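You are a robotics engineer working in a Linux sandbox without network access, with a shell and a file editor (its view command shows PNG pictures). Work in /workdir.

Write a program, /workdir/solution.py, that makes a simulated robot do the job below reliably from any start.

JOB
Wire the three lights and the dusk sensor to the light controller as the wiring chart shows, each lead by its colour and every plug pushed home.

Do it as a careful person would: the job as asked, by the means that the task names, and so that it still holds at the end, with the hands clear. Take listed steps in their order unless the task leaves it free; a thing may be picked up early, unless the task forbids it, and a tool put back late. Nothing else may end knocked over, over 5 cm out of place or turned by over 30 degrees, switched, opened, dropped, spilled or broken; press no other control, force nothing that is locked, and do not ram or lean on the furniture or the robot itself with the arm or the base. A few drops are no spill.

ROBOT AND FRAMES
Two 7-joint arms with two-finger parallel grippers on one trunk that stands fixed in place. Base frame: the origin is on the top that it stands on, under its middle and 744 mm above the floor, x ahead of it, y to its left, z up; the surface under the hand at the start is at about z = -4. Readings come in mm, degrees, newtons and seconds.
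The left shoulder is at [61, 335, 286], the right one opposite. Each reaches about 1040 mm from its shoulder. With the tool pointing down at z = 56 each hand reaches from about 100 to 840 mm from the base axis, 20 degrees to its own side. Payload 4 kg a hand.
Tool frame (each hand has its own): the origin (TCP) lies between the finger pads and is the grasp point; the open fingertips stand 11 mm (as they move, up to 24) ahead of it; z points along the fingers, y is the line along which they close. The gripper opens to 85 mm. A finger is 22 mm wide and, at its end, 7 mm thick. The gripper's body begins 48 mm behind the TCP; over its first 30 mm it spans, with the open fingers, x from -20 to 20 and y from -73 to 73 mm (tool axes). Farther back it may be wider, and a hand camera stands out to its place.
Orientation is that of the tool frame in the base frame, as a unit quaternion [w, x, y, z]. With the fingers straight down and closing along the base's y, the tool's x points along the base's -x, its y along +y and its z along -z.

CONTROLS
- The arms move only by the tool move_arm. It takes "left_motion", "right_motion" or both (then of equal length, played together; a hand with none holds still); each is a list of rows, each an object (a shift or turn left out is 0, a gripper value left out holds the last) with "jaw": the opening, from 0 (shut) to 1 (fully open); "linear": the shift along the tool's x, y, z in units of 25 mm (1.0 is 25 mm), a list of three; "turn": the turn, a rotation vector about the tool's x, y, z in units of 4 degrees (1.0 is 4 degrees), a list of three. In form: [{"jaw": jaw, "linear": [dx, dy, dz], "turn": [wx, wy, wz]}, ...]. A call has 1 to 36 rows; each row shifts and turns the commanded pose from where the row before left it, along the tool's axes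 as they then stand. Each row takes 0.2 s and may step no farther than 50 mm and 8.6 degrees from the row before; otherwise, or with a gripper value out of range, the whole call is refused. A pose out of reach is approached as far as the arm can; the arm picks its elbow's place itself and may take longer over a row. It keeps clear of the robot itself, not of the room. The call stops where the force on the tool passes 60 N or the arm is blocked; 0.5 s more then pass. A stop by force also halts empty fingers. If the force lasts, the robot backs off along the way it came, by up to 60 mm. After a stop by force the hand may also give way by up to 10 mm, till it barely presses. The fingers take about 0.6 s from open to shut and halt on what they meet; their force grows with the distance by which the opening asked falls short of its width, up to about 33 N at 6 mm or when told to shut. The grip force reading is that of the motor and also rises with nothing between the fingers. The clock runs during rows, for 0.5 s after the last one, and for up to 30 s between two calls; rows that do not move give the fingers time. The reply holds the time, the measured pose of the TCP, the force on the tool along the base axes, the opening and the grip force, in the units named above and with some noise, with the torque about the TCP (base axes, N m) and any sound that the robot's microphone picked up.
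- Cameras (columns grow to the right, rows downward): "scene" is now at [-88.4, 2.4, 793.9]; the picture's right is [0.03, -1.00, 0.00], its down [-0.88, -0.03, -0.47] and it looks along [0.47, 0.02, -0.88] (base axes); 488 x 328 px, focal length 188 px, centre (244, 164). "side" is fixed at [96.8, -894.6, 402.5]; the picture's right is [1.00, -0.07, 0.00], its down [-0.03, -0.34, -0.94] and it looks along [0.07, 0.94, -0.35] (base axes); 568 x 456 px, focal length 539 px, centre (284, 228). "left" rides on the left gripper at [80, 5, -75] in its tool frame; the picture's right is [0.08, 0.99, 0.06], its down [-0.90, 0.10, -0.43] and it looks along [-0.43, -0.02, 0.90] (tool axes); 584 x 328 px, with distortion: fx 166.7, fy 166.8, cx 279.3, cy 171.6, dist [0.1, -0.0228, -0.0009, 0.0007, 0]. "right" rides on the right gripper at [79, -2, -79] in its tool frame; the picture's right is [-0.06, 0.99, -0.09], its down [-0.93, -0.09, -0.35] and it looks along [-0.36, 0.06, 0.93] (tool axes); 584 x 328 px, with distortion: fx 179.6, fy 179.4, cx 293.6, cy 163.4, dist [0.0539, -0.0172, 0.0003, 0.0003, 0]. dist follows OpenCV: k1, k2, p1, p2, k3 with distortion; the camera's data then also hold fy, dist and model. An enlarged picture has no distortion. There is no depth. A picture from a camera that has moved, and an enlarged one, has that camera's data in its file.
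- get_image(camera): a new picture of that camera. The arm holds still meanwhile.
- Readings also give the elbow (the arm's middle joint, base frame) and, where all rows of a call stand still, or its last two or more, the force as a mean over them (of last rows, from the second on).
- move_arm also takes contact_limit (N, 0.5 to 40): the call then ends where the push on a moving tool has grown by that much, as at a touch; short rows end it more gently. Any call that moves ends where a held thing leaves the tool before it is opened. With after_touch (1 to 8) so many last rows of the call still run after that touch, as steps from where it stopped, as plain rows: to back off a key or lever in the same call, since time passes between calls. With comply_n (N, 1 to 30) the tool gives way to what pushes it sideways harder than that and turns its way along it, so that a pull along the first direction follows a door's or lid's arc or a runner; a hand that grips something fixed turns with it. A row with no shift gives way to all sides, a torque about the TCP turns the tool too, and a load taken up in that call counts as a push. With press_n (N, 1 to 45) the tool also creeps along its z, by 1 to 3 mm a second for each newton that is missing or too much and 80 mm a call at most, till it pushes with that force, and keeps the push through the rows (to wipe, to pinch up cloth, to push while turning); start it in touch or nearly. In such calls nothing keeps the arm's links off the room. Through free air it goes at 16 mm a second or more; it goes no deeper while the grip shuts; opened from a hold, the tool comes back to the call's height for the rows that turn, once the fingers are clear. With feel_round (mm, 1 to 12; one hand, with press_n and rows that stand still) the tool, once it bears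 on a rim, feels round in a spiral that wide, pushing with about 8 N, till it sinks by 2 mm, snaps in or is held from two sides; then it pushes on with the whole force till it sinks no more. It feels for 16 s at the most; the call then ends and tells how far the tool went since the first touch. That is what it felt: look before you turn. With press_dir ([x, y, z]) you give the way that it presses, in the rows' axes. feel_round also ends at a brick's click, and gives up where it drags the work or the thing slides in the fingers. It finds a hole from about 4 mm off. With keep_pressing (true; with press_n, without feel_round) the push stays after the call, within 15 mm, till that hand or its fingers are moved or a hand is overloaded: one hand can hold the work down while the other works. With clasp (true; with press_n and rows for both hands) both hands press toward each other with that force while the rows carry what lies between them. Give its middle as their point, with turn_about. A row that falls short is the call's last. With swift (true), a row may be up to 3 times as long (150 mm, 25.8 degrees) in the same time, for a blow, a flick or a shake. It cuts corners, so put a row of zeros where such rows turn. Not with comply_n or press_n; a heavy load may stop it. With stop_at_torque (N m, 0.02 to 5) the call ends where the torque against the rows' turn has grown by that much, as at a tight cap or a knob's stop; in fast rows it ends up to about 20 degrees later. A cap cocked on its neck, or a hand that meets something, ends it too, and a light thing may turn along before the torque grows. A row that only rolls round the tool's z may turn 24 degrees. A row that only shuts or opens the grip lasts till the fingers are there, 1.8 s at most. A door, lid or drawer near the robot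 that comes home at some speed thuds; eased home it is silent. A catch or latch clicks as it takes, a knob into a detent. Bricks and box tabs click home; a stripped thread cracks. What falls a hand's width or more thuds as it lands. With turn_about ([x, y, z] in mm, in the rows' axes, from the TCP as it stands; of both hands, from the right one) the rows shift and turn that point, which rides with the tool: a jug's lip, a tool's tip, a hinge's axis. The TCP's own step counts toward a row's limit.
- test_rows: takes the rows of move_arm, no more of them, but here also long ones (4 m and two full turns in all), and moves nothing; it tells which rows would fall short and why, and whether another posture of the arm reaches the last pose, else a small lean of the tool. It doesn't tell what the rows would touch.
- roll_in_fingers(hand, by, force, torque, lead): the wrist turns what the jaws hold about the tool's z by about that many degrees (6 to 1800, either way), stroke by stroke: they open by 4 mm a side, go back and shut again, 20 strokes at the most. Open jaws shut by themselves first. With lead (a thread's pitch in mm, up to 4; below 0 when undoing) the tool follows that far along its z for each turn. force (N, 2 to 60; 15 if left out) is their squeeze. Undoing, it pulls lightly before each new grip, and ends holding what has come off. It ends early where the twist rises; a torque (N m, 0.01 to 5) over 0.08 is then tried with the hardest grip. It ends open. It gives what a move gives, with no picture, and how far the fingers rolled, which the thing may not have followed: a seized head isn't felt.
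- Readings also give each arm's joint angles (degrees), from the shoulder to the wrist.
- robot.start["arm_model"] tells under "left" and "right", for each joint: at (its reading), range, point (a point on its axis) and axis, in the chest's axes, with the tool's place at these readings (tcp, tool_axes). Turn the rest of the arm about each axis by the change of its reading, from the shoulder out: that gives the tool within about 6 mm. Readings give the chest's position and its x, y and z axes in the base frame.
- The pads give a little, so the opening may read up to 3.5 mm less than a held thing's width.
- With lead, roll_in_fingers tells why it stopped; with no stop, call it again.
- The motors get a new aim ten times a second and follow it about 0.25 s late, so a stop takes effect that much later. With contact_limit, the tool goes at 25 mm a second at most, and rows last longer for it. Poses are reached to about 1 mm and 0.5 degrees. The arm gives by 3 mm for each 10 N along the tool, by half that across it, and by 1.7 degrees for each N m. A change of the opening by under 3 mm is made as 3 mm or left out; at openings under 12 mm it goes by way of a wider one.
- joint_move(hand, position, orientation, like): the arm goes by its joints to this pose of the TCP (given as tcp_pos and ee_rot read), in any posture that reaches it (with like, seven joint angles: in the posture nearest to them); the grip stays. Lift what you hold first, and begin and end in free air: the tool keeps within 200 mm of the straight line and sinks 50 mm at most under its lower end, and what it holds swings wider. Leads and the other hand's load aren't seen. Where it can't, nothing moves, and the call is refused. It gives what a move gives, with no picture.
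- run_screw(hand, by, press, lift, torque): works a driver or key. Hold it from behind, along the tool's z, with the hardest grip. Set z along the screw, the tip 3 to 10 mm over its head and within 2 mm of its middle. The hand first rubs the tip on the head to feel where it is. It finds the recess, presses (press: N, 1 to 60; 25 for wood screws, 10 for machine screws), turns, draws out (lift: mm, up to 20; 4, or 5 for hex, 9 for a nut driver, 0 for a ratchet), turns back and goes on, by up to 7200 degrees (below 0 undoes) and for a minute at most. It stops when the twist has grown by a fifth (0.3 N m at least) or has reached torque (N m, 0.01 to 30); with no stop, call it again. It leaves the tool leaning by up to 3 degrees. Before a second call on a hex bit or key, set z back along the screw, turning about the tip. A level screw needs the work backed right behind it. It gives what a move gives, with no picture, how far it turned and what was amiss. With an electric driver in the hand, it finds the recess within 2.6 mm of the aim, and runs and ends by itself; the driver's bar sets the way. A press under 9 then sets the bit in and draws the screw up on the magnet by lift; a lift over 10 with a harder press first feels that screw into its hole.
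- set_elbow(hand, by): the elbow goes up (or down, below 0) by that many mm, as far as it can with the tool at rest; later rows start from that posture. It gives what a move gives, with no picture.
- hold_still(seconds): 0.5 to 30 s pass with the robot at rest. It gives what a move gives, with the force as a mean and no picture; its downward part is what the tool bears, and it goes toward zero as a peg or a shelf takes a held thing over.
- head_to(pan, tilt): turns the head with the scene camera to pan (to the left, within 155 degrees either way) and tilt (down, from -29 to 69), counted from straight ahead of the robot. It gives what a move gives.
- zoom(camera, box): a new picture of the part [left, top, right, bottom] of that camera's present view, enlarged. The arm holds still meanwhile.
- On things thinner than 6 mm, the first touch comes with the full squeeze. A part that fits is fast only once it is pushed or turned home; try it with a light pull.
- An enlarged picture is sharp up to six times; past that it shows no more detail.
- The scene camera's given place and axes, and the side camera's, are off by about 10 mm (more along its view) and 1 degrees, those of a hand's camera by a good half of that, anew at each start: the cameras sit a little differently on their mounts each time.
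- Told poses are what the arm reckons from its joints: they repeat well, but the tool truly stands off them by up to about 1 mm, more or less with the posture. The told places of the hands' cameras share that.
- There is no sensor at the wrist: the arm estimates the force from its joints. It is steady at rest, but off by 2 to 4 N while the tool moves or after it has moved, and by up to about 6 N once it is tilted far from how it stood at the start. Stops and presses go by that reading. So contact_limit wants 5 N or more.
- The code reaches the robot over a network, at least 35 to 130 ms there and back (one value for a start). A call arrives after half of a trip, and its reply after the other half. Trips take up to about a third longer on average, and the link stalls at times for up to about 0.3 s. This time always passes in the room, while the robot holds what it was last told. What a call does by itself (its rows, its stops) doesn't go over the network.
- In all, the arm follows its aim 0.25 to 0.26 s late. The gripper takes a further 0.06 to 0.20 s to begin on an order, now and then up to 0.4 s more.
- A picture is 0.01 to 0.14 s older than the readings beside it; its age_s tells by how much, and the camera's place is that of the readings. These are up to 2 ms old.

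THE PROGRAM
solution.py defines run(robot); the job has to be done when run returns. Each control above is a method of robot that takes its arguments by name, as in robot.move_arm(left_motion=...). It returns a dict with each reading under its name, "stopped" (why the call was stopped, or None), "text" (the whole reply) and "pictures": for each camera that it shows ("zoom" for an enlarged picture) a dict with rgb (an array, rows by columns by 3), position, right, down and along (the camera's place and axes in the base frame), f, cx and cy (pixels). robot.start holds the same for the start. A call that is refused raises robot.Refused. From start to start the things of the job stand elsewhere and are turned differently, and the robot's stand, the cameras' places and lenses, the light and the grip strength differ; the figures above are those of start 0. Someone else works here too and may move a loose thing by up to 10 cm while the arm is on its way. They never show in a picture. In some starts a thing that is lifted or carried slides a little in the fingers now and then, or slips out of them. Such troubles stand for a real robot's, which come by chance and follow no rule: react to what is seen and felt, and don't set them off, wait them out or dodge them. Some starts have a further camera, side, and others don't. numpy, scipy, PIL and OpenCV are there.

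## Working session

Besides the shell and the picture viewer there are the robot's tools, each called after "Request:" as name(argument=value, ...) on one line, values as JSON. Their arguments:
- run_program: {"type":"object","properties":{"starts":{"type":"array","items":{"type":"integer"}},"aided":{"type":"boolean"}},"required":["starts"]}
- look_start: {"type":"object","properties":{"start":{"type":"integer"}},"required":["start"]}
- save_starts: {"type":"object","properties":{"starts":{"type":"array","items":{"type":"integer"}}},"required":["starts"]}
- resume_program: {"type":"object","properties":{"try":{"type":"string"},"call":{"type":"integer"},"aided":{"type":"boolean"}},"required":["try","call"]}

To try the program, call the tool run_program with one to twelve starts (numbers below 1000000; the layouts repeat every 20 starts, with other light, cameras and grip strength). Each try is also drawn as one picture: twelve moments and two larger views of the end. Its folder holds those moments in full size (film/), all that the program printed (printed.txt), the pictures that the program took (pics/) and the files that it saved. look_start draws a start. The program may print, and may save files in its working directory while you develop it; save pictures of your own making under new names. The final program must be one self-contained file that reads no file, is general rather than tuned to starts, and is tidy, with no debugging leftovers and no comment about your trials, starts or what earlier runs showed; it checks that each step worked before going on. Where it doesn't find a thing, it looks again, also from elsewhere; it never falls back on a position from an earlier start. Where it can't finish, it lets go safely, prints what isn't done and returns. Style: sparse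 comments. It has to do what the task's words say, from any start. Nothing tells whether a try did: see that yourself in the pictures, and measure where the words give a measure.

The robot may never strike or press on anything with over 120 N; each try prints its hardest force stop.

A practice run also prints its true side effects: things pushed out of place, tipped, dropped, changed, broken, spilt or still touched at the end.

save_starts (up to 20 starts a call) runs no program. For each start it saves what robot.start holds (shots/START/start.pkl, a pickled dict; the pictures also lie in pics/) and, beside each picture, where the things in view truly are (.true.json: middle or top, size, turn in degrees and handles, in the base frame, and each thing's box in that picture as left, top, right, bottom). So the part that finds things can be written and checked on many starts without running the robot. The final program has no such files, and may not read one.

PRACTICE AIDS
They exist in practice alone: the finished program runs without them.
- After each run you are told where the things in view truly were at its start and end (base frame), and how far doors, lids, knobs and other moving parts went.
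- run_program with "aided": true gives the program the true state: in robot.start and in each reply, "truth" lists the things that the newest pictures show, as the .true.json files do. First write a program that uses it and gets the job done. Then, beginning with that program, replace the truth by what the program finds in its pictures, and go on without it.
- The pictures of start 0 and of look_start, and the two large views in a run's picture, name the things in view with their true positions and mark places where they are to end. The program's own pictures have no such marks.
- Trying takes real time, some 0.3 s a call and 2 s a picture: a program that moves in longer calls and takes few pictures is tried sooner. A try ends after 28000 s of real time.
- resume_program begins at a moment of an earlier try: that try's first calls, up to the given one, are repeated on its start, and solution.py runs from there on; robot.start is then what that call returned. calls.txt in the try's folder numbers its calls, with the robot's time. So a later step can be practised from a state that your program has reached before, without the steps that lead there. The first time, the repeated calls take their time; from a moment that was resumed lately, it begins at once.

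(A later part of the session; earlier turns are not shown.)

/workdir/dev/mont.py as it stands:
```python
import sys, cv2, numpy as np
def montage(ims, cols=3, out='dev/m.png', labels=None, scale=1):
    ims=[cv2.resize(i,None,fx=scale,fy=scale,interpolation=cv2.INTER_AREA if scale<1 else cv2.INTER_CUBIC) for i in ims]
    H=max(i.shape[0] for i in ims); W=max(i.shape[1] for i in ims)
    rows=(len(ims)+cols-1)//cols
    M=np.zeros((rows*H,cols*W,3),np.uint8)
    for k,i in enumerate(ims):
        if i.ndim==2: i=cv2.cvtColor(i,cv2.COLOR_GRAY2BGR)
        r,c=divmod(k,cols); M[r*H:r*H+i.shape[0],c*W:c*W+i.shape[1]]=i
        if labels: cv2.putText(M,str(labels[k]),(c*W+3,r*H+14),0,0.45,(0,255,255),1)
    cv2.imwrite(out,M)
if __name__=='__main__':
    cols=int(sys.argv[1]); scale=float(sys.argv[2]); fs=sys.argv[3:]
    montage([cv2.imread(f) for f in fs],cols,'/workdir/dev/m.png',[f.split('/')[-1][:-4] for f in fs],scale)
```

```bash
cd /workdir && cat src/i_plans.py
```

```text
# ---------------------------------------------------------------- planning moves

@dataclass
class End:
    """An end of a lead: its loose plug if that was seen, the cord's run from it, and where wired leads lie on that."""
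    colour: str
    socket: str
    partner: str
    plug: Plug
    run: np.ndarray
    covers: np.ndarray
    wrapped: float

    def snag(self, k, goals, paid_out=0):
        """How far a lead on top is dragged along when the run's point k is taken to a goal."""
        run, arc = self.run, arc_lengths(self.run)
        onward = goals[..., None, :] - run[self.covers]
        back = unit(run[np.where(self.covers < k, 0, -1)] - run[self.covers])
        free = np.abs(arc[self.covers] - arc[k]) + paid_out
        return (np.minimum((onward * back).sum(-1), length(onward) - free + 70) * (free > -35)).max(-1, initial=0)


@dataclass
class Move:
    """Tool poses and postures, from hovering over a thing to the end of its way; grip is the tool in the thing's frame."""
    arm: Arm
    grip: tuple
    poses: list
    cost: float
    postures: np.ndarray
    plug: Plug = None

    @property
    def spot(self):
        return compose(self.poses[1], inverse(self.grip))[0]

    @property
    def slant(self):
        return np.degrees(np.arccos(-self.grip[1][2, 2]))


def grip_on(thickness, tilt, flip, lean=0, back=0):
    """A grip from above, tilted back and leaning aside, with the fingers' lowest corner just over the table."""
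    R = spin(X, lean) @ spin(Y, -tilt) @ DOWN @ spin(Z, flip)
    corner = np.abs(R[2, :2]) @ [11, thickness / 2 + 11]
    return (1.6 + corner - thickness / 2) * Z - back * X - finger_reach(thickness) * R[:, 2], R


def squared(grip):
    """The grip once the pads have centred the plug and turned it flat against them."""
    p, R = inverse(grip)
    pin, left = unit(R[:, 0] * [1, 0, 1]), Y * np.sign(R[1, 1])
    return inverse((p * [1, 0, 1], np.column_stack([pin, left, np.cross(pin, left)])))


def hovering(pose):
    """The pose drawn back so that the hand's camera sees past the fingers."""
    return pose[0] + pose[1] @ [-25, 0, -90], pose[1]


def sweep(keys, grip, step):
    """Tool poses that take a held thing through keys of place, yaw and roll."""
    keys = np.array(keys)
    counts = np.maximum(length(np.diff(keys[:, :3], axis=0)), 3 * length(np.diff(keys[:, 3:], axis=0))) // step + 2
    states = np.vstack([keys[:1]] + [np.linspace(a, b, int(count))[1:] for a, b, count in zip(keys, keys[1:], counts)])
    return compose((states[:, :3], spin(Z, states[:, 3]) @ spin(X, states[:, 4])), grip)


class Planner:
    """Works out moves that both keep clear of everything and suit one of the arms."""

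    def __init__(self, site):
        self.site, self.rig = site, site.rig
        self.random = np.random.default_rng(0)
        self.litter, self.shunned, self.pads, self.known = [], [], {}, {}

    def avoid(self, plugs):
        self.litter = [(plug.middle, plug.turn.T, plug.width * np.array([1.2, 0.5, 0.5]) - 4) for plug in plugs]
        self.known = {}

    def setbacks(self, point):
        """How many moves that began about here have failed."""
        return sum(length(point - spot) < 20 for spot in self.shunned)

    def clearance(self, p, R):
        room = self.rig.room
        return self.rig.hand_clearance(p, R, 28, Space(room.balls, room.boxes + self.litter)).min()

    def fetching(self, keys, grip, whim=0):
        """The move that takes a thing through the keys and leaves it, or None."""
        ends = sweep(keys[:1], grip, 15), sweep(keys[-1:], grip, 15)
        parts = *ends, *map(hovering, ends), sweep(keys, grip, 15)
        arms = [arm for arm in self.rig.arms.values() if all(arm.kin.spans(*part) for part in parts)]
        if not arms or any(self.clearance(*part) < 3 for part in parts):
            return None
        poses = list(zip(*sweep(keys, grip, 46)))
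        poses = [hovering(poses[0]), *poses, hovering(poses[-1])]
        move = min((Move(arm, grip, poses, *arm.thread(poses)) for arm in arms), key=lambda move: move.cost + whim * self.random.random())
        return move if move.cost < 130 + whim else None

    def touching(self, table):
        """A move down to a bare spot of the table."""
        spots = self.site.bench.at(*np.mgrid[-260:-50:20, -300:301:20]).reshape(-1, 3)
        bare = np.minimum(table.elbow_room(None, spots), table.exposure(spots))
        bare = np.min([bare] + [length(spots - plug.middle) - 20 for plug in table.plugs], 0)
        spots = sorted(spots[bare > 24], key=lambda spot: length(spot - self.site.bench.at(-130)))
        for spot, yaw in itertools.product(spots, (0, 90, 270)):
            if move := self.fetching([[*spot + 8 * Z, heading(self.site.bench.inward) + yaw, 0]], grip_on(0, 0, 0)):
                return move
        raise Trouble('no bare spot of the table is in reach')

    def crossings(self, arm, start, end, grip, room, anchor):
        """Yields keys from one to another that stay in front of the fittings, off the stand and within the cord's reach."""
        bench = self.site.bench
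        lane = -50 - min(length((end - start)[:2]) / 5, 40)
        for rise in np.linspace(0, 1, 200) ** 0.6 * 400:
            spread = min(rise / 140, 1)
            shares = np.sort(np.clip([[0.25], [0.75]] + spread * self.random.normal(0, [0.25, 0.7, 0.7], (2, 3)), 0, 1), 0)
            vias = start + shares[:, [0, 0, 0, 1, 2]] * (end - start)
            vias[:, :3] -= np.maximum(bench.local(vias[:, :3])[:, :1] - lane, 0) * bench.inward
            vias += spread * self.random.normal(0, [35, 35, 0, 10, 10], (2, 5))
            vias[:, 2] += rise * self.random.random() * self.random.uniform(0.5, 1, 2)
            keys = [start, *vias, end]
            p, R = sweep(keys, grip, 15)
            track = compose((p, R), inverse(grip))[0]
            if (arm.kin.spans(p, R) and bench.local(track)[:, 0].max() < max(bench.local(start[:3])[0] + 1, -25)
                    and (anchor is None or length(track - anchor).max() < max(length(track[0] - anchor) + 5, 420))
                    and not self.site.wrap_length(track) and self.rig.stand.distance(track * [1, 1, 0] + 80 * Z).min() > 12
                    and self.clearance(p, R) > room):
                yield keys

    def entries(self, name, grip, lean):
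        """The ways into a socket with a grip, the plug being rolled about its pin: roll, room, arm and keys."""
        socket, width = self.site.sockets[name], self.site.width
        for roll in range(-65, 66, 5):
            seat, gate = (np.array([*socket.at(-back), heading(socket.inward), roll - lean]) for back in (width, 1.6 * width + 9))
            over = gate + [*spin(socket.inward, roll) @ (32 * Z), 0, 0]
            way = sweep([over, gate, seat, over], grip, 20)
            arms = [arm for arm in self.rig.arms.values() if arm.kin.spans(*way)]
            if arms and (room := self.clearance(*way)) > 0.5:
                yield from ((roll, room, arm, [over, gate, seat]) for arm in arms)

    def suits(self, arm, keys, grip):
        """Whether an arm has postures for a short way."""
        way = arm.hand, np.array(keys).tobytes(), grip[1].tobytes()
        if way not in self.known:
            self.known[way] = np.isfinite(arm.thread(list(zip(*sweep(keys, grip, 46))))[0])
        return self.known[way]

    def plugging(self, end, whim):
        """A move that takes a plug to just in front of its socket, or None."""
        plug, socket, partner = end.plug, self.site.sockets[end.socket], self.site.seated.get(end.partner)
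        # The plug is turned the way that leaves the cord in an open loop.
        outward = heading(socket.inward) + 90 * np.sign(-socket.local(self.site.sockets[end.partner].origin)[1])
        first = np.array([*plug.middle, outward + wrap(heading(plug.pin) - outward), 0])
        lifted = first + [0, 0, 45, 0, 0]
        options = []
        for tilt, flip, lean in itertools.product(range(0, 41, 5), (0, 180), (0, -8, 8)):
            grip, shape = grip_on(self.site.width, tilt, flip, lean, 2.5 - tilt / 20), (end.socket, tilt, flip, lean)
            rise = sweep([first, lifted], grip, 46)
            arms = [arm for arm in self.rig.arms.values() if arm.kin.spans(*rise) and arm.kin.spans(*hovering(rise))]
            if arms and (below := min(self.clearance(*rise), self.clearance(*hovering(rise)))) > 2:
                if shape not in self.known:
                    self.known[shape] = list(self.entries(end.socket, grip, lean))
                for roll, room, arm, entry in self.known[shape]:
                    penalty = abs(tilt - 22) + flip / 6 + 0.6 * abs(roll) + 5 * abs(lean) + 12 * max(5 - room, 5 - below, 0)
                    options += [(penalty + whim * self.random.random(), arm, flip, grip, min(room, below), entry)] * (arm in arms)
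        best, tries = None, Counter()
        for penalty, arm, flip, grip, room, entry in sorted(options, key=lambda option: option[0]):
            kind = arm.hand, flip, entry[0][4] // 20
            if tries.total() > 20 or best and best.cost < penalty + 25 + 10 * tries.total():
                break
            if tries[kind] < 4 and self.suits(arm, [first, lifted], grip) and self.suits(arm, entry, grip):
                tries[kind] += 1
                for keys in itertools.islice(self.crossings(arm, lifted, entry[0], grip, min(room - 0.1, 8), partner and partner.tail), 3):
                    poses = list(zip(*sweep([first, *keys, *entry[1:]], grip, 46)))
                    poses.insert(0, hovering(poses[0]))
                    cost, postures = arm.thread(poses)
                    if cost < np.inf:
                        braced = arm.bracing(postures[-1], poses[-1], socket.inward, self.site.push)[-1]
                        cost += 6 * max(self.site.push - arm.strength(braced, socket.inward), 0)
                    if cost + penalty < (best.cost if best else np.inf):
                        best = Move(arm, grip, poses[:-1], cost + penalty, postures[:-1], plug)
                        break
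        return best

    def plugging_cost(self, end, place, yaw):
        plug = Plug(end.colour, np.append(place[:2], self.rig.table + self.site.width / 2), spin(Z, yaw), self.site.width)
        move = self.plugging(replace(end, plug=plug), 0)
        return min(move.cost, 200) if move else np.inf

    def launch_pads(self, end):
        """Places and yaws on the table from which a plug can be taken to its socket."""
        bench, key = self.site.bench, (end.socket, *self.site.seated)
        if key not in self.pads:
            spots = itertools.product(bench.at(*np.mgrid[-240:-79:80, -450:451:75]).reshape(-1, 3),
                                      heading(bench.inward) + np.arange(0, 360, 45))
            self.pads[key] = np.array([(*place, yaw) for place, yaw in spots if self.plugging_cost(end, place, yaw) < np.inf])
            dbg('  pads', end.socket, len(self.pads[key]))
        return self.pads[key]

    def holds(self, end, table):
        """Places along a lead where it can be taken, each with its worth and with the plug there, if any."""
        run, arc, seated = end.run, arc_lengths(end.run), self.site.seated
        free = ndimage.minimum_filter1d(table.elbow_room(end.colour, run), 9)
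        free = np.min([free] + [length(run - plug.middle) - 32 for plug in table.plugs], 0)
        plain = ndimage.maximum_filter1d(table.distance([end.colour], run), 7) < 4
        lying = (arc >= 150 * (end.socket in seated)) & (arc < arc[-1] - 150 * (end.partner in seated))
        holds = [(k, free[k], None) for k in np.flatnonzero(plain & (free > 8) & lying)[::4]]
        holds += [(k, table.elbow_room(end.colour, run[k]) - 10, plug)
                  for k in (0, len(run) - 1) for plug in table.plugs if length(plug.middle - run[k]) < 8]
        return [(k, 5 * min(room, 18) - 150 * self.setbacks(run[k]), plug) for k, room, plug in holds
                if arc[k] >= 1.1 * end.wrapped and self.setbacks(run[k]) < 2]

    def pulls(self, end, k, table, whim):
        """Ways to draw a lead from a place on it: worth, goal, swing, and where the plug then lies and points."""
        site, run, arc = self.site, end.run, arc_lengths(end.run)
        along, socket = unit(np.gradient(run, axis=0) * [1, 1, 0]), site.sockets[end.socket]
        choices = range(-120, 121, 15) if k else range(0, 360, 15), (60, 110, 170, 240, 320), (0,) if k else range(-135, 136, 45)
        turn, far, swing = np.array(list(itertools.product(*choices))).T
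        goals = run[k] + far[:, None] * apply(spin(Z, turn), along[k])
        # The plug follows the cord's run until the cord is straight.
        bend = np.searchsorted(arc, end.wrapped) if end.wrapped else max(k - 25, 0)
        gain, behind = length(goals - run[bend]) - (arc[k] - arc[bend]), unit((run[bend] - goals) * [1, 1, 0])
        reached, following = np.minimum(np.searchsorted(arc, gain), len(run) - 1), (gain < arc[bend])[:, None]
        places = np.where(following, run[reached], goals + arc[k] * behind)
        if k:
            swing = np.clip(wrap(heading(-behind.T) - heading(along[k])), -70, 70)
        yaws = heading(np.where(following, -along[reached], behind).T) if k else heading(-along[0]) + swing
        paid_out = np.where(end.covers < k, -gain[:, None], np.maximum(cdist(goals, run[end.covers]) - arc[end.covers] + arc[k], 0))
        worth = (np.where(gain < 1.2 * end.wrapped, gain - 1.2 * end.wrapped - 200, self.openness(places))
                 + 1.5 * np.minimum(table.elbow_room(end.colour, places), 40) - 0.15 * (far + arc[k]) - 0.3 * np.abs(swing)
                 - 8 * np.minimum(end.snag(k, goals), 40) - np.minimum(end.snag(0, socket.at(-35), paid_out), 100)
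                 - 0.1 * length(places - socket.at(-130)) - site.overhang(goals) + whim * self.random.random(len(far)))
        allowed = (site.bench.local(goals)[:, 0] < -65) & (site.overhang(goals) < 35) & (gain > 35)
        if end.partner in site.seated:
            allowed &= length(goals - run[-1]) < max(arc[-1], 480) - arc[k] - 50
        else:
            # A cord is stiff enough to push its other plug along.
            rest = run[-1] - run[k]
            if length(rest) < 200:
                pushed = goals + apply(spin(Z, swing), rest)
            else:
                pushed = run[-1] + np.outer(np.maximum((goals - run[k]) @ unit(rest), 0), unit(rest))
            allowed &= site.overhang(pushed) <= max(site.overhang(run[-1]), 35)
        return zip(*[part[allowed] for part in (worth, goals, swing, places, yaws)])

    def towing(self, end, k, handle, goal, swing, grips, whim):
        """The move that takes a lead from a place on it to a goal, or None; grips keeps those found for each place."""
        if not end.wrapped and self.site.wrap_length(np.linspace(end.run[k], goal, 20)):
            return None
        first = np.array([*end.run[k], heading(handle.pin if handle else np.gradient(end.run, axis=0)[k]), 0])
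        keys = [first, first + [0, 0, 45, 0, 0], *[[*goal + up * Z, first[3] + swing, 0] for up in (45, 12)]]
        if k not in grips:
            grips[k] = self.grips_at(first, handle)
        move = next(filter(None, (self.fetching(keys, grip, whim) for grip in grips[k])), None)
        return move and replace(move, plug=handle)

    def best_draw(self, end, options, whim):
        """The best of the draws that can be made, and whether the plug can be plugged in after it."""
        best, top, sequels, grips, tries = (None, False), -np.inf, {}, {}, Counter()
        for worth, k, handle, goal, swing, place, yaw in sorted(options, key=lambda option: -option[0]):
            if worth < top + 45 or len(sequels) > 60:
                break
            move = tries[k] < (150 if handle else 25) and self.towing(end, k, handle, goal, swing, grips, whim)
            if not move:
                tries[k] += 1
                continue
            cell = tuple(np.round([*place[:2] / 50, yaw / 30]))
            if cell not in sequels:
                sequels[cell] = self.plugging_cost(end, place, yaw)
            worth -= 0.6 * min(sequels[cell], 300) + (1 if handle else 3) * max(move.slant - 8, 0)
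            if worth > top:
                best, top = (move, sequels[cell] < np.inf), worth
                dbg_note = ('draw', end.colour, end.socket, 'at', int(arc_lengths(end.run)[k]), 'P' if handle else 'C', self.site.bench.local(end.run[k])[:2].round(), '>', self.site.bench.local(goal)[:2].round(), 'swing', int(swing), 'worth', int(worth), 'to', self.site.bench.local(place)[:2].round(), 'then', int(min(sequels[cell], 300)), 'snag', int(end.snag(k, goal)), dbg_move(move), len(sequels))
        dbg(*dbg_note) if best[0] else 0
        return best

    def drawing(self, end, table, whim):
        """A move that takes the lead by its cord or by a plug and leaves this end easier to plug in, or None."""
        options = [(worth + gain, k, handle, *pull) for k, worth, handle in self.holds(end, table)
                   for gain, *pull in self.pulls(end, k, table, whim)]
        move, ready = self.best_draw(end, options, whim)
        if ready or not move or end.wrapped:
            return move
        pads = self.launch_pads(end)
        if not len(pads):
            return None
        lacks = [(length(pads[:, :3] - place) + np.abs(wrap(pads[:, 3] - yaw))).min() for *_, place, yaw in options]
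        return self.best_draw(end, [(worth - 1.5 * lack, *rest) for (worth, *rest), lack in zip(options, lacks)], whim)[0]

    def clearing(self, end, table, rims, whim):
        """A move that takes up a wired lead's slack so that it no longer reaches the rims, or None."""
        run, arc, options = end.run, arc_lengths(end.run), []
        steps = np.vstack([spin(Z, np.arange(0, 360, 20)) @ (far * X) for far in (30, 55, 85, 120, 160)])
        anchors = np.searchsorted(arc, [45, arc[-1] - 45])
        for k, worth, _ in self.holds(end, table):
            goals, spans = run[k] + steps, np.abs(arc[anchors] - arc[k])
            direct, detour = cdist(goals, run[anchors]), (cdist(goals, rims)[..., None] + cdist(rims, run[anchors])).min(1)
            shortfall, berth = (detour - spans).min(1), np.sqrt(np.abs(detour ** 2 - direct ** 2)).min(1) / 2
            worths = (worth + 3 * np.minimum(shortfall, 60) + 4 * np.minimum(berth, 45) - 0.3 * length(steps)
                      - 2 * end.snag(k, goals) + whim * self.random.random(len(goals)))
            allowed = (direct < spans - 28).all(1) & (self.site.bench.local(goals)[:, 0] < -65)
            options += [(worth, k, goal) for worth, goal in zip(worths[allowed], goals[allowed])]
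        moves, grips = {}, {}
        for worth, k, goal in sorted(options, key=lambda option: -option[0]):
            if len(moves) < 5 and k not in moves and (move := self.towing(end, k, None, goal, 0, grips, whim)):
                dbg('clear', end.colour, int(arc[k]), self.site.bench.local(run[k])[:2].round(), '>', self.site.bench.local(goal)[:2].round(), 'worth', int(worth), dbg_move(move))
                moves[k] = worth - 2 * move.slant, move
        return max(moves.values(), key=lambda option: option[0], default=(0, None))[1]

    def openness(self, places):
        """How free and how well seen places on the table are; zero at best."""
        rig = self.rig
        lacks = [140 - rig.stand.distance(places + 80 * Z), 1.6 * (self.site.bench.local(places)[:, 0] + 100),
                 0.15 * (320 - cdist(places, rig.posts[:2]).min(1)), 30 * rig.space(*HANDS).hides(rig.head.position, places),
                 2 * self.site.overhang(places)]
        return -np.maximum(lacks, 0).sum(0)

    def grips_at(self, key, plug):
        """A few grips by which an arm can lift a plug, or the cord, from a place."""
        shapes = itertools.product((0, 16, -16, 31, -31, 43, -43), (0, 180), (0, -8, 8, -16, 16, -24, 24) if plug else (0, -6, 6))
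        grips = []
        for shape in sorted(shapes, key=lambda shape: abs(shape[0]) + 2 * abs(shape[2])):
            grip = grip_on(self.site.width if plug else 6, *shape)
            rise = [key, key + [0, 0, 45, 0, 0]]
            if len(grips) < 4 and abs(shape[0]) + 2 * abs(shape[2]) < 50 and self.clearance(*sweep(rise, grip, 46)) >= 3:
                grips += [grip] * any(self.suits(arm, rise, grip) for arm in self.rig.arms.values())
        return grips
```

```bash
cd /workdir && cat src/e_leads.py && cat dev/build.py dev/sub.py dev/at.py dev/brief.sh dev/maps.sh
```

```text
# ---------------------------------------------------------------- plugs and cords

@dataclass
class Plug:
    """A plug's body, twice as long as wide; the columns of turn are the pin's direction, left and up."""
    colour: str
    middle: np.ndarray
    turn: np.ndarray
    width: float
    score: float = 0

    @property
    def pose(self):
        return self.middle, self.turn

    @property
    def pin(self):
        return self.turn[:, 0]

    @property
    def tail(self):
        return self.middle - 1.7 * self.width * self.pin

    def varied(self, x):
        """Middles, turns and widths for rows of shifts, turns and growth."""
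        return (self.middle + x[..., :3] @ self.turn.T, self.turn @ Rotation.from_rotvec(x[..., 3:6], degrees=True).as_matrix(),
                self.width + x[..., 6])

    def at(self, points):
        return self.middle + self.width * np.asarray(points) @ self.turn.T


def body_outline(eyes):
    """Points, normals and weights along the body's outline, in plug widths, for eyes in the plug's frame."""
    rounding = 0.16
    half = np.array([1, 0.5, 0.5]) - rounding
    sides = np.array([s for s in itertools.product((-1, 0, 1), repeat=3) if s.count(0) == 1]).repeat(4, 0)
    edges = (sides == 0) * half
    points = sides * half + edges * np.tile([-0.9, -0.3, 0.3, 0.9], 12)[:, None]
    across = np.cross(edges, unit(points - eyes[:, None]))
    normals = unit(across) * np.sign((across * points).sum(-1, keepdims=True))
    weights = ((sides * eyes[:, None] > half).sum(-1) == 1) * np.sqrt(length(across))
    return points + rounding * normals, normals, weights


def boot_outline(eyes):
    """The same for the black boot behind the body."""
    side = unit(np.cross(X, eyes))
    frames = np.stack([np.broadcast_to(X, side.shape), side, np.cross(side, X)], 1)
    flank = [(x, s * r, 0, 0, s, 0) for x, r in [(-1.12, 0.3), (-1.3, 0.27), (-1.48, 0.23)] for s in (-1, 1)]
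    collar = [(-1, 0.325 * y, 0.325 * z, 0.7, 0.7 * y, 0.7 * z) for y, z in [(-0.6, 0.8), (0, 1), (0.6, 0.8)]]
    table = np.array(flank + collar + [(-1.6, 0, 0.14, -1.3, 0, 0)] * 2)
    return table[:, :3] @ frames, table[:, 3:] @ frames, np.ones((len(eyes), len(table)))


def likeness(rgb, colour):
    """Grows by about one across a clear edge into a thing of that colour."""
    if colour == 'black':
        return -2.5 * np.log(rgb.max(-1) + 15)
    if colour == 'white':
        return 7 * np.log(rgb.min(-1) + 15)
    return 4 * tint(rgb, colour)


def outline_scores(view, colour, middles, turns, widths, reach):
    """How clearly the picture shows a plug's edges in each of many poses, from 0 to 1."""
    back = np.swapaxes(turns, 1, 2)
    eyes = apply(back, view.position - middles) / widths[:, None]
    scores = 0
    for outline, shade, share in [(body_outline, colour, 0.65), (boot_outline, 'black', 0.35)]:
        points, normals, weights = outline(eyes)
        inside, outside = (likeness(view.sample(middles[:, None] + (points * widths[:, None, None] + step * normals) @ back), shade)
                           for step in (-reach, reach))
        contrast = np.maximum(np.tanh(inside - outside), -0.2)
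        scores = scores + share * (contrast * weights).sum(1) / weights.sum(1)
    return scores


def filling(view, plug):
    """The share of a plug's body that shows its colour."""
    offsets = list(itertools.product(np.linspace(-0.4, 0.8, 5), (-0.3, 0, 0.3), (0, 0.3)))
    rgb = view.sample(plug.at([offsets]))
    if plug.colour != 'white':
        return np.mean(tint(rgb, plug.colour) > 0.25)
    return np.mean((np.ptp(rgb, axis=-1) < 0.2 * rgb.max(-1)) & (rgb.min(-1) > 0.6 * rgb.min(-1).max()))


def fit_plug(view, guess, doubt, reaches=(2.5, 1.5, 0.8)):
    """Fits a plug's outline; doubt is given for its shifts, its turns and its width."""
    random, doubt = np.random.default_rng(0), np.array(doubt) + 1e-6
    x = random.normal(0, 1, (400, 7))
    for reach in np.repeat(reaches, 3):
        best = x[np.argsort(0.01 * (x * x).sum(1) - outline_scores(view, guess.colour, *guess.varied(x * doubt), reach))[:25]]
        x = random.multivariate_normal(best.mean(0), 1.3 * np.cov(best.T) + 0.002 * np.eye(7), 200)
    x = best.mean(0) * doubt
    return Plug(guess.colour, *guess.varied(x), outline_scores(view, guess.colour, *guess.varied(x[None]), 1.5)[0])


def nearest_edges(view, plug, reach):
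    """Points of a plug's outline, and the pixel, direction and clearness of the edge that is seen next to each."""
    eye = (view.position - plug.middle) @ plug.turn / plug.width
    steps, parts = np.arange(-reach, reach, 0.05)[:, None] / plug.width, []
    for outline, shade in [(body_outline, plug.colour), (boot_outline, 'black')]:
        points, normals, weights = outline(eye[None])
        points, normals = points[weights > 0], normals[weights > 0]
        profiles = view.sample(plug.at(points[:, None] + steps * normals[:, None])) @ CHANNELS[shade]
        drops = np.maximum(-ndimage.gaussian_filter1d(profiles, 3, order=1, mode='nearest'), 0)
        edges, beyond = (view.project(plug.at(points + (steps[drops.argmax(1)] + out) * normals)) for out in (0, 0.1))
        parts.append((points, edges, unit(beyond - edges), np.tanh(drops.max(1) / 5)))
    return map(np.concatenate, zip(*parts))


def measure_plug(view, guess, doubt):
    """Fits a plug in a close view, and then draws the outline onto the edges."""
    plug, x = fit_plug(view, guess, 2 * np.array(doubt)), np.zeros(7)
    blurred = 0.3 * view.focal[0] / length(plug.middle - view.position)

    def misses(x):
        pixels = view.project(Plug(guess.colour, *guess.varied(x * doubt)).at(points))
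        return np.append(clearness * ((pixels - edges) * outward).sum(1) / blurred, x)

    for reach in (2, 1.5, 1, 0.7):
        points, edges, outward, clearness = nearest_edges(view, plug, reach)
        x = least_squares(misses, x, loss='soft_l1').x
        plug = Plug(guess.colour, *guess.varied(x * doubt), plug.score)
    return plug


def cord_mask(rgb, colour):
    if colour == 'white':
        pale = blur(rgb.min(-1), 0.9)
        table = cv2.resize(cv2.medianBlur(np.minimum(pale, 255).astype('u1')[::3, ::3], 21), pale.shape[::-1])
        mask = (pale > 1.09 * cv2.morphologyEx(pale, cv2.MORPH_OPEN, disc(11))) & (pale > table + 0.16 * (225. - table))
    else:
        mask = tint(blur(rgb, 0.7), colour) > 0.38
    _, labels, stats, _ = cv2.connectedComponentsWithStats(mask.astype('u1'))
    return mask & (stats[:, 4] > (70 if colour == 'white' else 30))[labels]


def black_spots(rgb, valid):
    light = blur(rgb.max(-1), 1.5) + 1
    shade = light / cv2.morphologyEx(light, cv2.MORPH_CLOSE, np.ones((19, 19)))
    spots = (shade == cv2.erode(shade, np.ones((13, 13)))) & (shade < 0.5) & valid
    return np.argwhere(spots)[np.argsort(shade[spots])[:30], ::-1]


def backwards(view, plug):
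    """Whether the pin was taken for the boot: nothing shows behind it, and the cord does at the other end."""
    points = [[(way * x, y, 0) for x in (1.75, 1.85, 1.95)] for way in (1, -1) for y in (0, -0.45, 0.45)]
    stripes = likeness(view.sample(plug.at(points)), plug.colour).mean(1).reshape(2, 3)
    nose, tail = stripes[:, :1] - stripes[:, 1:]
    return nose.min() > 0.5 and np.abs(tail).max() < 0.55


def plug_at(spot, views, width):
    """The loose plug whose boot shows as a black spot on the table, or None; its cord may prop it up on its nose."""
    view, fits = min(views, key=lambda view: np.abs(view.project(spot) / view.size - 0.5).max()), []
    for pitch, height in [(0, 5.5), (22, 18), (42, 29)]:
        turns = spin(Z, np.arange(0, 720, 10)) @ spin(Y, pitch)
        middles = view.on_plane(view.project(spot), spot + height * Z) + turns[:, :, 0] * np.repeat([1.25, 1.45], 36)[:, None] * width
        scores = np.array([outline_scores(view, colour, middles, turns, np.full(72, width), 3) for colour in COLOURS])
        shade, k = np.unravel_index(scores.argmax(), scores.shape)
        plug = Plug(COLOURS[shade], middles[k], turns[k], width, scores.max())
        for least in (0.42, 0.55):
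            if plug.score > least and all(worth < 0.85 for worth, _ in fits):
                plug = fit_plug(view, plug, (2, 2, 2, 18, 8, 6, 0.2) if pitch else (2, 2, 0, 0, 0, 6, 0.6), (2.2, 1.3))
                dbg_found(plug, view, pitch)
                fits += [(plug.score - 0.14 * (pitch > 0), plug)] * bool(filling(view, plug) > 0.65 and view.shows(plug.middle))
                plug = replace(plug, turn=spin(Z, 180) @ plug.turn)
    worth, plug = max(fits, key=lambda fit: fit[0], default=(0, None))
    if not plug or worth < (0.72 if plug.colour == 'white' else 0.6):
        return None
    dbg('  backwards', plug.colour, plug.middle, plug.score) if backwards(view, plug) else 0
    return replace(plug, turn=plug.turn @ spin(Z, 180 * backwards(view, plug)))


class TableMap:
    """Part of the table as if seen from straight above, a millimetre to the pixel."""

    def __init__(self, frame, ahead, behind, aside):
        self.frame = Frame(frame.at(ahead, aside, 3), frame.inward)
        self.rgb = np.zeros((ahead + behind, 2 * aside, 3), 'f4')
        self.seen = np.zeros(self.rgb.shape[:2], bool)
        self.cords, self.plugs = {}, []

    def place(self, pixels):
        return self.frame.at(-pixels[..., 1], -pixels[..., 0])

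    def pixel(self, points):
        return np.clip(-self.frame.local(points)[..., 1::-1], 0, np.array(self.seen.shape[::-1]) - 1).round().astype(int)

    def read(self, image, points):
        pixels = self.pixel(points)
        return image[pixels[..., 1], pixels[..., 0]]

    def points(self, step):
        rows, columns = self.seen.shape
        return self.place(np.moveaxis(np.mgrid[:rows:step, :columns:step][::-1], 0, -1) + step // 2)

    def add(self, views, blinds, width):
        """Takes in enlarged pictures that were all made from one place."""
        size = self.seen.shape[::-1]
        hidden = cv2.resize(blinds.hides(views[0].position, self.points(5)).astype('f4'), size) > 0.2
        fresh = np.zeros_like(hidden)
        for view in views:
            lens = np.array([[view.focal[0], 0, view.centre[0]], [0, view.focal[1], view.centre[1]], Z])
            warp = lens @ view.axes @ np.column_stack([-self.frame.left, -self.frame.inward, self.frame.origin - view.position])
            flat = cv2.warpPerspective(np.dstack([view.rgb, np.ones(view.rgb.shape[:2], 'f4')]), warp, size,
                                       flags=cv2.INTER_LINEAR | cv2.WARP_INVERSE_MAP)
            ahead = np.add.outer(warp[2, 1] * np.arange(size[1]), warp[2, 0] * np.arange(size[0])) + warp[2, 2] > 0
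            part = (flat[..., 3] > 0.99) & ahead & ~hidden & ~fresh
            self.rgb[part] = flat[part, :3]
            fresh |= part
        if not fresh.any():
            raise Trouble('the table is not in view')
        self.seen |= fresh
        rgb = self.rgb[tuple(ndimage.distance_transform_edt(~fresh, return_distances=False, return_indices=True))]
        self.cords = {colour: np.where(fresh, cord_mask(rgb, colour), self.cords.get(colour, False)) for colour in COLOURS}
        found = self.plugs + [plug for boot in self.place(black_spots(rgb, fresh)) if (plug := plug_at(boot, views, width))]
        self.plugs = []
        for plug in sorted(found, key=lambda plug: -plug.score):
            if all(length(plug.middle - other.middle) > 13 for other in self.plugs):
                self.plugs.append(plug)

    def distance(self, colours, points):
        """How far points are from the leads of these colours."""
        bare = ~np.any([self.cords[colour] for colour in colours], 0)
        return self.read(cv2.distanceTransform(bare.astype('u1'), cv2.DIST_L2, 3), points)

    def elbow_room(self, colour, points):
        return self.distance(set(COLOURS) - {colour}, points)

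    def exposure(self, points):
        """How far points are from the parts that were not seen."""
        return self.read(ndimage.distance_transform_edt(self.seen), points)

    def underpasses(self, colour, run, others):
        """Where along a run one of the other cords lies on top and breaks it in two."""
        cord = self.cords[colour]
        nearest = tuple(ndimage.distance_transform_edt(~cord, return_distances=False, return_indices=True))
        breaks = np.flatnonzero(np.diff(self.read(ndimage.label(cord)[0][nearest], run)))
        return breaks[self.distance(others, run[breaks]) < 5] if others else breaks[:0]

    def trace(self, colour, posts, start=None, end=None, known=None):
        """The likeliest run of a cord between the posts; an end that is not given is where it is last seen, off a known run."""
        cell = 3
        on = cv2.dilate(self.cords[colour].astype('u1'), disc(3))[::cell, ::cell] > 0
        unseen = ~self.seen[::cell, ::cell]
        if on.sum() < 20:
            raise Trouble(f'the {colour} cord is not in view')
        if start is None:
            start = self.trace(colour, posts, self.place(cell * blobs(on, 1)[0][0]))[-1]
        solid = length((self.points(cell)[..., None, :] - posts)[..., :2]).min(-1) < 48
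        toll, worth = (np.select([solid, on, unseen], values[:3], values[3]).ravel() for values in [(99, 1, 5, 30), (-9, 1, -0.4, -3)])
        if known is not None:
            worth[cdist(self.points(cell).reshape(-1, 3), known[::3]).min(1) < 12] = 0
        index = np.arange(on.size).reshape(on.shape)
        a = np.tile(index[:-1, 1:-1].ravel(), 4)
        b = a + np.repeat([1, on.shape[1], on.shape[1] - 1, on.shape[1] + 1], len(a) // 4)
        graph = coo_matrix(((toll[a] + toll[b]) * np.repeat([1, 1.41], len(a) // 2), (a, b)), (on.size,) * 2)
        first = index[tuple(self.pixel(start)[::-1] // cell)]
        before = dijkstra(graph, directed=False, indices=first, return_predecessors=True)[1]
        if end is None:
            jump, worth = np.where(before < 0, first, before), np.where(before < 0, 0, worth)
            for _ in range(10):
                worth, jump = worth + worth[jump], jump[jump]
        last = worth.argmax() if end is None else index[tuple(self.pixel(end)[::-1] // cell)]
        cells = np.column_stack(np.unravel_index(way_back(before, last)[::-1], on.shape))
        return self.place(ndimage.gaussian_filter1d(cell * cells[:, ::-1].astype(float), 2, axis=0, mode='nearest'))

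    def loop(self, posts, first, last):
        """The run of a wired lead, which cuts across neither between its plugs nor where it crosses itself."""
        posts = np.vstack([posts, (first.middle + last.middle) / 2 + np.outer([-25, 25], first.pin)])
        run = self.trace(first.colour, posts, first.tail, last.tail)
        out = self.trace(first.colour, posts, first.tail, known=run)
        if arc_lengths(run)[-1] > 450 or length(run - out[-1]).min() < 30:
            return run
        return np.vstack([out, self.trace(first.colour, posts, out[-1], last.tail)])
import glob, re, sys
final = 'final' in sys.argv
parts = [open(f).read().strip('\n') for f in sorted(glob.glob('/workdir/src/*.py'))]
text = '\n\n\n'.join(parts) + '\n'
if final:
    text = ''.join(l for l in text.splitlines(True) if not re.match(r'\s*dbg', l))
    assert 'dbg' not in text
else:
    text += '\n\n' + open('/workdir/dev/dbg.py').read()
    for extra in sys.argv[1:]: text += '\n' + open(extra).read()
compile(text, 'solution.py', 'exec')
open('/workdir/solution.py', 'w').write(text)
print(len(text.splitlines()), 'lines')
def sub(f, a, b, n=1):
    f = f if f.startswith('/') else '/workdir/' + f
    s = open(f).read()
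    assert s.count(a) >= 1, (f, a)
    open(f, 'w').write(s.replace(a, b, n))
def between(f,a,b,new):
    s=open(f).read(); i=s.index(a); j=s.index(b,i) if b else len(s); open(f,'w').write(s[:i]+new+s[j:])
A,B,C,D,E,F,G,H,I,J=sorted(__import__('glob').glob('/workdir/src/*.py'))
exec(open('/workdir/dev/lib.py').read())
CH={'red':('A','STEP'),'blue':('B','POST'),'yellow':('C','SENSOR'),'white':('D','SPOT')}
def at(run,call):
    """state at the map drawn at that call"""
    rig,site,views,tr=restore(glob.glob(f'/workdir/runs/{run}/*site.pkl')[0]); site.chart=CH
    num=lambda f:int(os.path.basename(f)[1:5])
    prev=max([0]+[num(f) for f in glob.glob(f'/workdir/runs/{run}/*map.jpg') if num(f)<call])
    job=Job(site); m=None
    for f in sorted(glob.glob(f'/workdir/runs/{run}/*views.pkl')):
        if prev<num(f)<=call:
            views,blinds,seated,table,state,head=unpack(f)[:6]
            if m is None:
                rig.state=state; rig.head=head; site.seated=seated; rig.table=site.bench.origin[2]=table; site.furnish(); m=TableMap(site.bench,40,430,630)
                for a in rig.arms.values(): a.aim=a.pose
            m.add(views,blinds,16.3)
            for h in seated.values(): m.plugs=[p for p in m.plugs if p.colour!=h.colour or length(np.cross(unit(h.middle-views[0].position),p.middle-h.middle))>16]
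    site.width=np.median([p.width for p in m.plugs]+[16])-0.3
    E={e.socket:e for c in COLOURS for e in job.ends_of(c,m) if e.socket not in site.seated}; m.plugs=[e.plug for e in E.values() if e.plug]
    return rig,site,job,m,E
#!/bin/bash
grep -e ' try .* plug [lr]' -e '\] draw ' -e 'pushed.*snap 0' -e '^[a-z]' -e 'thud' -e 'heard: pop' /workdir/runs/$1/log.txt | grep -v -e '^chart' | sed -e 's/ [0-9]*s\]/]/' -e 's/\. / /g' -e 's/\.\]/]/g' -e 's/  */ /g' -e 's/ swing.*then/ then/' -e 's/ snag.*//' -e 's/^the //' -e 's/ n[0-9]* h[0-9]*$//' -e 's/ off .*//' -e 's/ try / /' -e 's/ draw / /' -e 's/ \(red\|blue\|yellow\|white\) \([A-Z]\)/ \2/' -e 's/^[a-z]* is in /OK /' | cut -c1-60 | paste -sd'|'
#!/bin/bash
# maps.sh cols scale run:call ...
c=$1; s=$2; shift; shift; L=""
for x in "$@"; do r=${x%%:*}; for k in $(echo ${x##*:} | tr ',' ' '); do L="$L $(ls /workdir/runs/$r/d$(printf %04d $k)_*map.jpg)"; done; done
python3 /workdir/dev/mont.py $c $s $L
```

```bash
cd /workdir && for r in 637 677 617; do echo == $r; grep -n -e stray -e '\] clear' runs/038_start$r/log.txt | tail -14 | cut -c1-150; ls runs/038_start$r/*map.jpg | tail -2; done; echo; grep -n -e shake -e slack runs/038_start657/log.txt | tail -14 | cut -c1-150; cat src/f_space.py | sed -n 60,142p
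```

```text
== 637
1008:[1167 2097s]   stray red 92.16 92.16
1009:[1167 2097s]   stray blue 83.08 83.08
1010:[1167 2097s]   stray yellow 113.02 113.02
1013:[1171 2105s]   stray white -1.18 -1.18
1016:[1173 2110s] clear white 375 [-224.  -33.] > [-103.   72.] worth 165 l t0 l-6 r0 c24 n9 h72
1017:[1173 2110s] clear white 390 [-215.  -21.] > [-94.  83.] worth 158 l t0 l0 r0 c36 n9 h70
1018:[1173 2110s] clear white 405 [-203.  -13.] > [-82.  92.] worth 144 l t0 l0 r0 c28 n9 h70
1019:[1173 2110s] clear white 363 [-228.  -45.] > [-107.   60.] worth 143 l t-16 l0 r0 c28 n9 h72
1020:[1173 2110s] clear white 417 [-191.   -9.] > [-70.  95.] worth 124 l t0 l0 r0 c25 n9 h70
1052:[1212 2174s]   stray red 97.89 97.89
1053:[1212 2174s]   stray blue 87.98 87.98
1054:[1212 2174s]   stray yellow 113.02 113.02
1056:[1215 2180s]   stray white 1.45 31.6
runs/038_start637/d1173_152_map.jpg
runs/038_start637/d1216_161_map.jpg
== 677
1397:[1746 2916s] clear red 425 [-149.  196.] > [-121.  207.] worth -278 r t-16F l6 r0 c16 n6 h74
1422:[1778 2964s]   stray red 130.57 130.57
1425:[1782 2970s]   stray blue 40.91 40.63
1426:[1782 2970s]   stray yellow 113.77 113.77
1428:[1785 2975s]   stray white 0.0 0.0
1432:[1787 2981s] clear white 373 [-187.   -9.] > [-145.   65.] worth 146 l t0 l0 r0 c25 n7 h70
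1433:[1787 2981s] clear white 360 [-193.  -21.] > [-102.   58.] worth 145 l t0 l-6 r0 c22 n8 h72
1434:[1787 2981s] clear white 347 [-198.  -33.] > [-107.   46.] worth 106 l t0 l-6 r0 c30 n8 h72
1435:[1787 2981s] clear white 333 [-205.  -45.] > [-115.   34.] worth 11 l t-16 l0 r0 c19 n8 h72
1436:[1787 2981s] clear white 320 [-209.  -57.] > [-144.   -1.] worth -134 l t-16F l0 r0 c28 n7 h72
1466:[1827 3045s]   stray red 130.57 130.57
1467:[1827 3045s]   stray blue 147.99 147.99
1468:[1827 3045s]   stray yellow 113.77 113.77
1470:[1830 3050s]   stray white 1.49 31.53
runs/038_start677/d1787_215_map.jpg
runs/038_start677/d1831_224_map.jpg
== 617
1550:[2430 4345s] clear yellow 376 [-125.  -42.] > [-95. -42.] worth 170 l t-16 l0 r0 c20 n6 h72
1551:[2430 4345s] clear yellow 364 [-128.  -54.] > [-73. -53.] worth 166 l t-16F l-6 r-0 c29 n7 h73
1552:[2430 4345s] clear yellow 389 [-122.  -30.] > [-93. -40.] worth 139 l t0F l-0 r0 c89 n6 h69
1553:[2430 4345s] clear yellow 351 [-132.  -66.] > [-77. -65.] worth 35 l t-16F l-6 r-0 c30 n7 h73
1554:[2430 4345s] clear yellow 339 [-134.  -78.] > [-79. -77.] worth 8 l t-16F l0 r0 c31 n7 h72
1578:[2468 4402s]   stray red 48.42 43.69
1579:[2468 4402s]   stray blue 52.78 52.78
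1582:[2477 4411s]   stray yellow 0.0 0.0
1583:[2477 4411s]   stray white 31.63 31.63
1585:[2478 4417s] clear yellow 362 [-130.  -57.] > [-75. -56.] worth 174 l t-16F l-6 r-0 c25 n7 h73
1586:[2478 4417s] clear yellow 374 [-127.  -45.] > [-97. -45.] worth 172 l t-16 l0 r0 c26 n6 h72
1587:[2478 4417s] clear yellow 387 [-124.  -33.] > [-94. -33.] worth 163 l t0F l6 r-0 c57 n6 h71
1588:[2478 4417s] clear yellow 350 [-133.  -69.] > [-78. -68.] worth 51 l t-16F l-6 r-0 c25 n7 h73
1589:[2478 4417s] clear yellow 338 [-134.  -81.] > [-79. -80.] worth 11 l t-16F l0 r0 c29 n7 h72
runs/038_start617/d2430_273_map.jpg
runs/038_start617/d2478_278_map.jpg

198:[431 693s] shake [  69.9 -119.5  127.9] [ 3.8  1.5 -3.7] 30
199:[431 693s]   slack 1 [ 72.3  28.5 -91.4] 0
407:[969 1554s] shake [171.2 213.6  87.2] [ 1.7 -4.7 -2.3] 30
409:[972 1555s] shake [171.9 213.2  89.1] [ 0.8 -4.7  0.1] 60
411:[975 1557s] shake [172.6 212.4  93.2] [ 0.3 -4.5 -2.7] 90
413:[978 1559s] shake [172.8 211.7  95.3] [ 0.3 -5.1 -3. ] -60
415:[981 1560s] shake [173.4 211.6  97.2] [ 2.2 -5.2 -1.4] -90
417:[984 1562s] shake [173.6 211.6  98.9] [ 2.3 -5.4 -4.4] -90
419:[987 1564s] shake [174.  211.2 102. ] [ 2.  -4.5 -2.7] -90
421:[990 1565s] shake [173.6 210.3 103.2] [ 0.5 -3.5 -3.8] 60
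423:[993 1567s] shake [173.6 210.6 103.9] [ 0.4 -5.4 -2.9] 120
425:[996 1568s] shake [174.4 210.4 104.4] [ 0.7 -5.  -3.8] -45
427:[999 1570s] shake [174.3 209.6 106.4] [-0.1 -5.9 -4.4] 45
429:[1002 1571s] shake [175.2 209.1 108.8] [ 0.2 -3.9 -4.7] 0

    def slack(self, q):
        return np.minimum(q - self.limits[:, 0], self.limits[:, 1] - q).min(-1)


def ball_row(start, end, radius, count):
    start, end = np.asarray(start, float)[..., None, :], np.asarray(end, float)[..., None, :]
    centres = start + np.linspace(0, 1, count)[:, None] * (end - start)
    return np.concatenate([centres, np.full(centres.shape[:-1] + (1,), radius)], -1)


def finger_reach(gap):
    return 24 - 13 * (gap / 85) ** 2


def gripper_balls(gap):
    """The gripper in its tool frame, as rows of centre and radius."""
    y = gap / 2
    pad = [(7, 4, 4.5, 4.5), (4.5, 7, 18, 8), (4.5, 7, 32, 8), (4, 17, 51, 15)]
    finger = np.array([(x, y + out, finger_reach(gap) - back, r) for side, out, back, r in pad for x in (-side, side)]
                      + [(0, 15, -42, 22), (0, 38 + y / 2, -48, 20), (0, 46 + y / 3, -70, 22)])
    return np.vstack([finger, finger * [1, -1, 1, 1], [(0, 0, -88, 39), (0, 0, -120, 46), (-38, 0, -106, 27)]])


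def hand_balls(p, R, gap):
    balls = np.vstack([gripper_balls(gap), [(0, 0, -160, 48), (79, 0, -98, 28), (55, 0, -118, 22),
                                            (54, -22, -155, 33), (54, 22, -155, 33)]])
    centres = p[..., None, :] + balls[:, :3] @ np.swapaxes(R, -1, -2)
    return np.concatenate([centres, np.broadcast_to(balls[:, 3:], centres.shape[:-1] + (1,))], -1)


def link_balls(points):
    """The upper arm, and the forearm with the wrist."""
    shoulder, elbow, wrist, flange = (points[..., j, :] for j in (1, 3, 5, 6))
    return (np.concatenate([ball_row(shoulder, elbow, 58, 8), ball_row(elbow, elbow, 72, 1)], -2),
            np.concatenate([ball_row(elbow, wrist, 52, 7), ball_row(wrist, wrist, 64, 1),
                            ball_row(wrist, 0.3 * wrist + 0.7 * flange, 48, 4)], -2))


@dataclass
class Space:
    """Obstacles: balls, and boxes given as middle, axes and half sizes."""
    balls: np.ndarray
    boxes: list

    def plus(self, *balls):
        return Space(np.vstack([self.balls, *balls]), self.boxes)

    def distance(self, points):
        flat = points.reshape(-1, 3)
        gap = (cdist(flat, self.balls[:, :3]) - self.balls[:, 3]).min(1)
        for middle, axes, half in self.boxes:
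            outside = np.maximum(np.abs((flat - middle) @ axes.T) - half, 0)
            gap = np.minimum(gap, np.sqrt((outside * outside) @ np.ones(3)))
        return gap.reshape(points.shape[:-1])

    def clearance(self, balls):
        return (self.distance(balls[..., :3]) - balls[..., 3]).min(-1)

    def hides(self, eye, points):
        rays = points.reshape(-1, 3) - eye
        far, to_ball = length(rays)[:, None], self.balls[:, :3] - eye
        along = (rays / far).astype('f4') @ to_ball.T.astype('f4')
        tangent = np.sqrt(np.maximum(length(to_ball) ** 2 - self.balls[:, 3] ** 2, 0))
        hidden = ((tangent > 0) & (along > tangent) & (along < far + self.balls[:, 3] / 2)).any(1)
        for middle, axes, half in self.boxes:
            start, step = axes @ (eye - middle), rays @ axes.T + 1e-9
            a, b = (-half - start) / step, (half - start) / step
            hidden |= np.maximum(np.minimum(a, b).max(1), 0) < np.minimum(np.maximum(a, b).min(1), 1)
        return hidden.reshape(points.shape[:-1])


def robot_stand(feet):
    """The camera mast with its head, and the arms' fixed columns."""
    balls = [ball_row([0, 0, 5], [0, 0, 40], 56, 3), ball_row([0, 0, 110], [-135, 0, 700], 28, 24), [[-135, 0, 810, 125]]]
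    base = Frame(np.zeros(3), X)
    boxes = [base.box((-109, 79), (-29, 29), (66, 114)), base.box((-700, -110), (-20, 20), (0, 560))]
    for x, y, _ in feet:
        balls += [ball_row([x, y, 10], [x, y, 240], 52, 10), ball_row([x, y, 286], [x, y, 286], 68, 1)]
        boxes.append(base.box((x - 58, x + 58), (y - 58, y + 58), (-9, 3)))
    return Space(np.vstack(balls), boxes)
```

```bash
cd /workdir && bash dev/maps.sh 2 0.6 038_start637:1216 038_start677:1831 038_start617:2478 && sed -n 392,408p runs/038_start657/log.txt | cut -c1-170; ls runs/038_start657 | grep caught | head -20
```

```text
white is in D
[930 1496s]   hop off left [38.5  2.2 -7.7 76.5 14.8 73.2 71.9] [46.1  1.9  0.7 76.8 14.1 73.2 72.6] [-0.1  0.4  0.2]
[949 1514s] ends [('yellow', 'C', [-86.0, 346.0], 0.95, 0), ('yellow', 'SENSOR', [-116.0, -192.0], 0.83, 0)]
[949 1514s]   rank yellow C 0 0 0.0 -333.89
[949 1514s]   rank yellow SENSOR 0 0 0.0 132.39
[949 1514s]   snag SENSOR 0.0 False
[949 1514s] draw yellow SENSOR at 470 C [-95. 264.] > [-84. 434.] swing -1 worth -215 to [-148.  -30.] then 123 snag 0 r t0 l6 r-0 c47 n9 h72 5
[949 1514s] try yellow SENSOR draw r t0 l6 r-0 c47 n9 h72
[954 1529s]   cord off [ 0.  0. -0.]
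[958 1537s]   > move_arm stopped in row 12 (right hand): the force on the tool changed by as much as was asked; the commanded pose now lies on the row's line, as far alon
[960 1539s]   cord grip 2.9 [ 0.8 -0.3  1.6] 1.43
[964 1548s]   > move_arm stopped in row 3 (right hand): the force on the tool changed by as much as was asked; the commanded pose now lies on the row's line, as far along
the right hand was stopped: stopped in row 3 (right hand): the force on the tool changed by as much as was asked; the commanded pose now lies on the row's line, as far al
[966 1552s]   > move_arm stopped in row 2 (right hand): the force on the tool changed by as much as was asked; the commanded pose now lies on the row's line, as far along
[967 1554s]   > move_arm stopped in row 2 (right hand): the force on the tool changed by as much as was asked; the commanded pose now lies on the row's line, as far along
[969 1554s] shake [171.2 213.6  87.2] [ 1.7 -4.7 -2.3] 30
[970 1555s]   > move_arm stopped in row 1 (right hand): the force on the tool changed by as much as was asked; the commanded pose now lies on the row's line, as far along
d0430_054_caught.jpg
d0430_055_caught.pkl
d0431_056_caught.jpg
d0968_120_caught.jpg
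d0968_121_caught.pkl
d0969_122_caught.jpg
d0971_123_caught.jpg
d0971_124_caught.pkl
d0972_125_caught.jpg
d0974_126_caught.jpg
d0974_127_caught.pkl
d0975_128_caught.jpg
d0977_129_caught.jpg
d0977_130_caught.pkl
d0978_131_caught.jpg
d0980_132_caught.jpg
d0980_133_caught.pkl
d0981_134_caught.jpg
d0983_135_caught.jpg
d0983_136_caught.pkl
```

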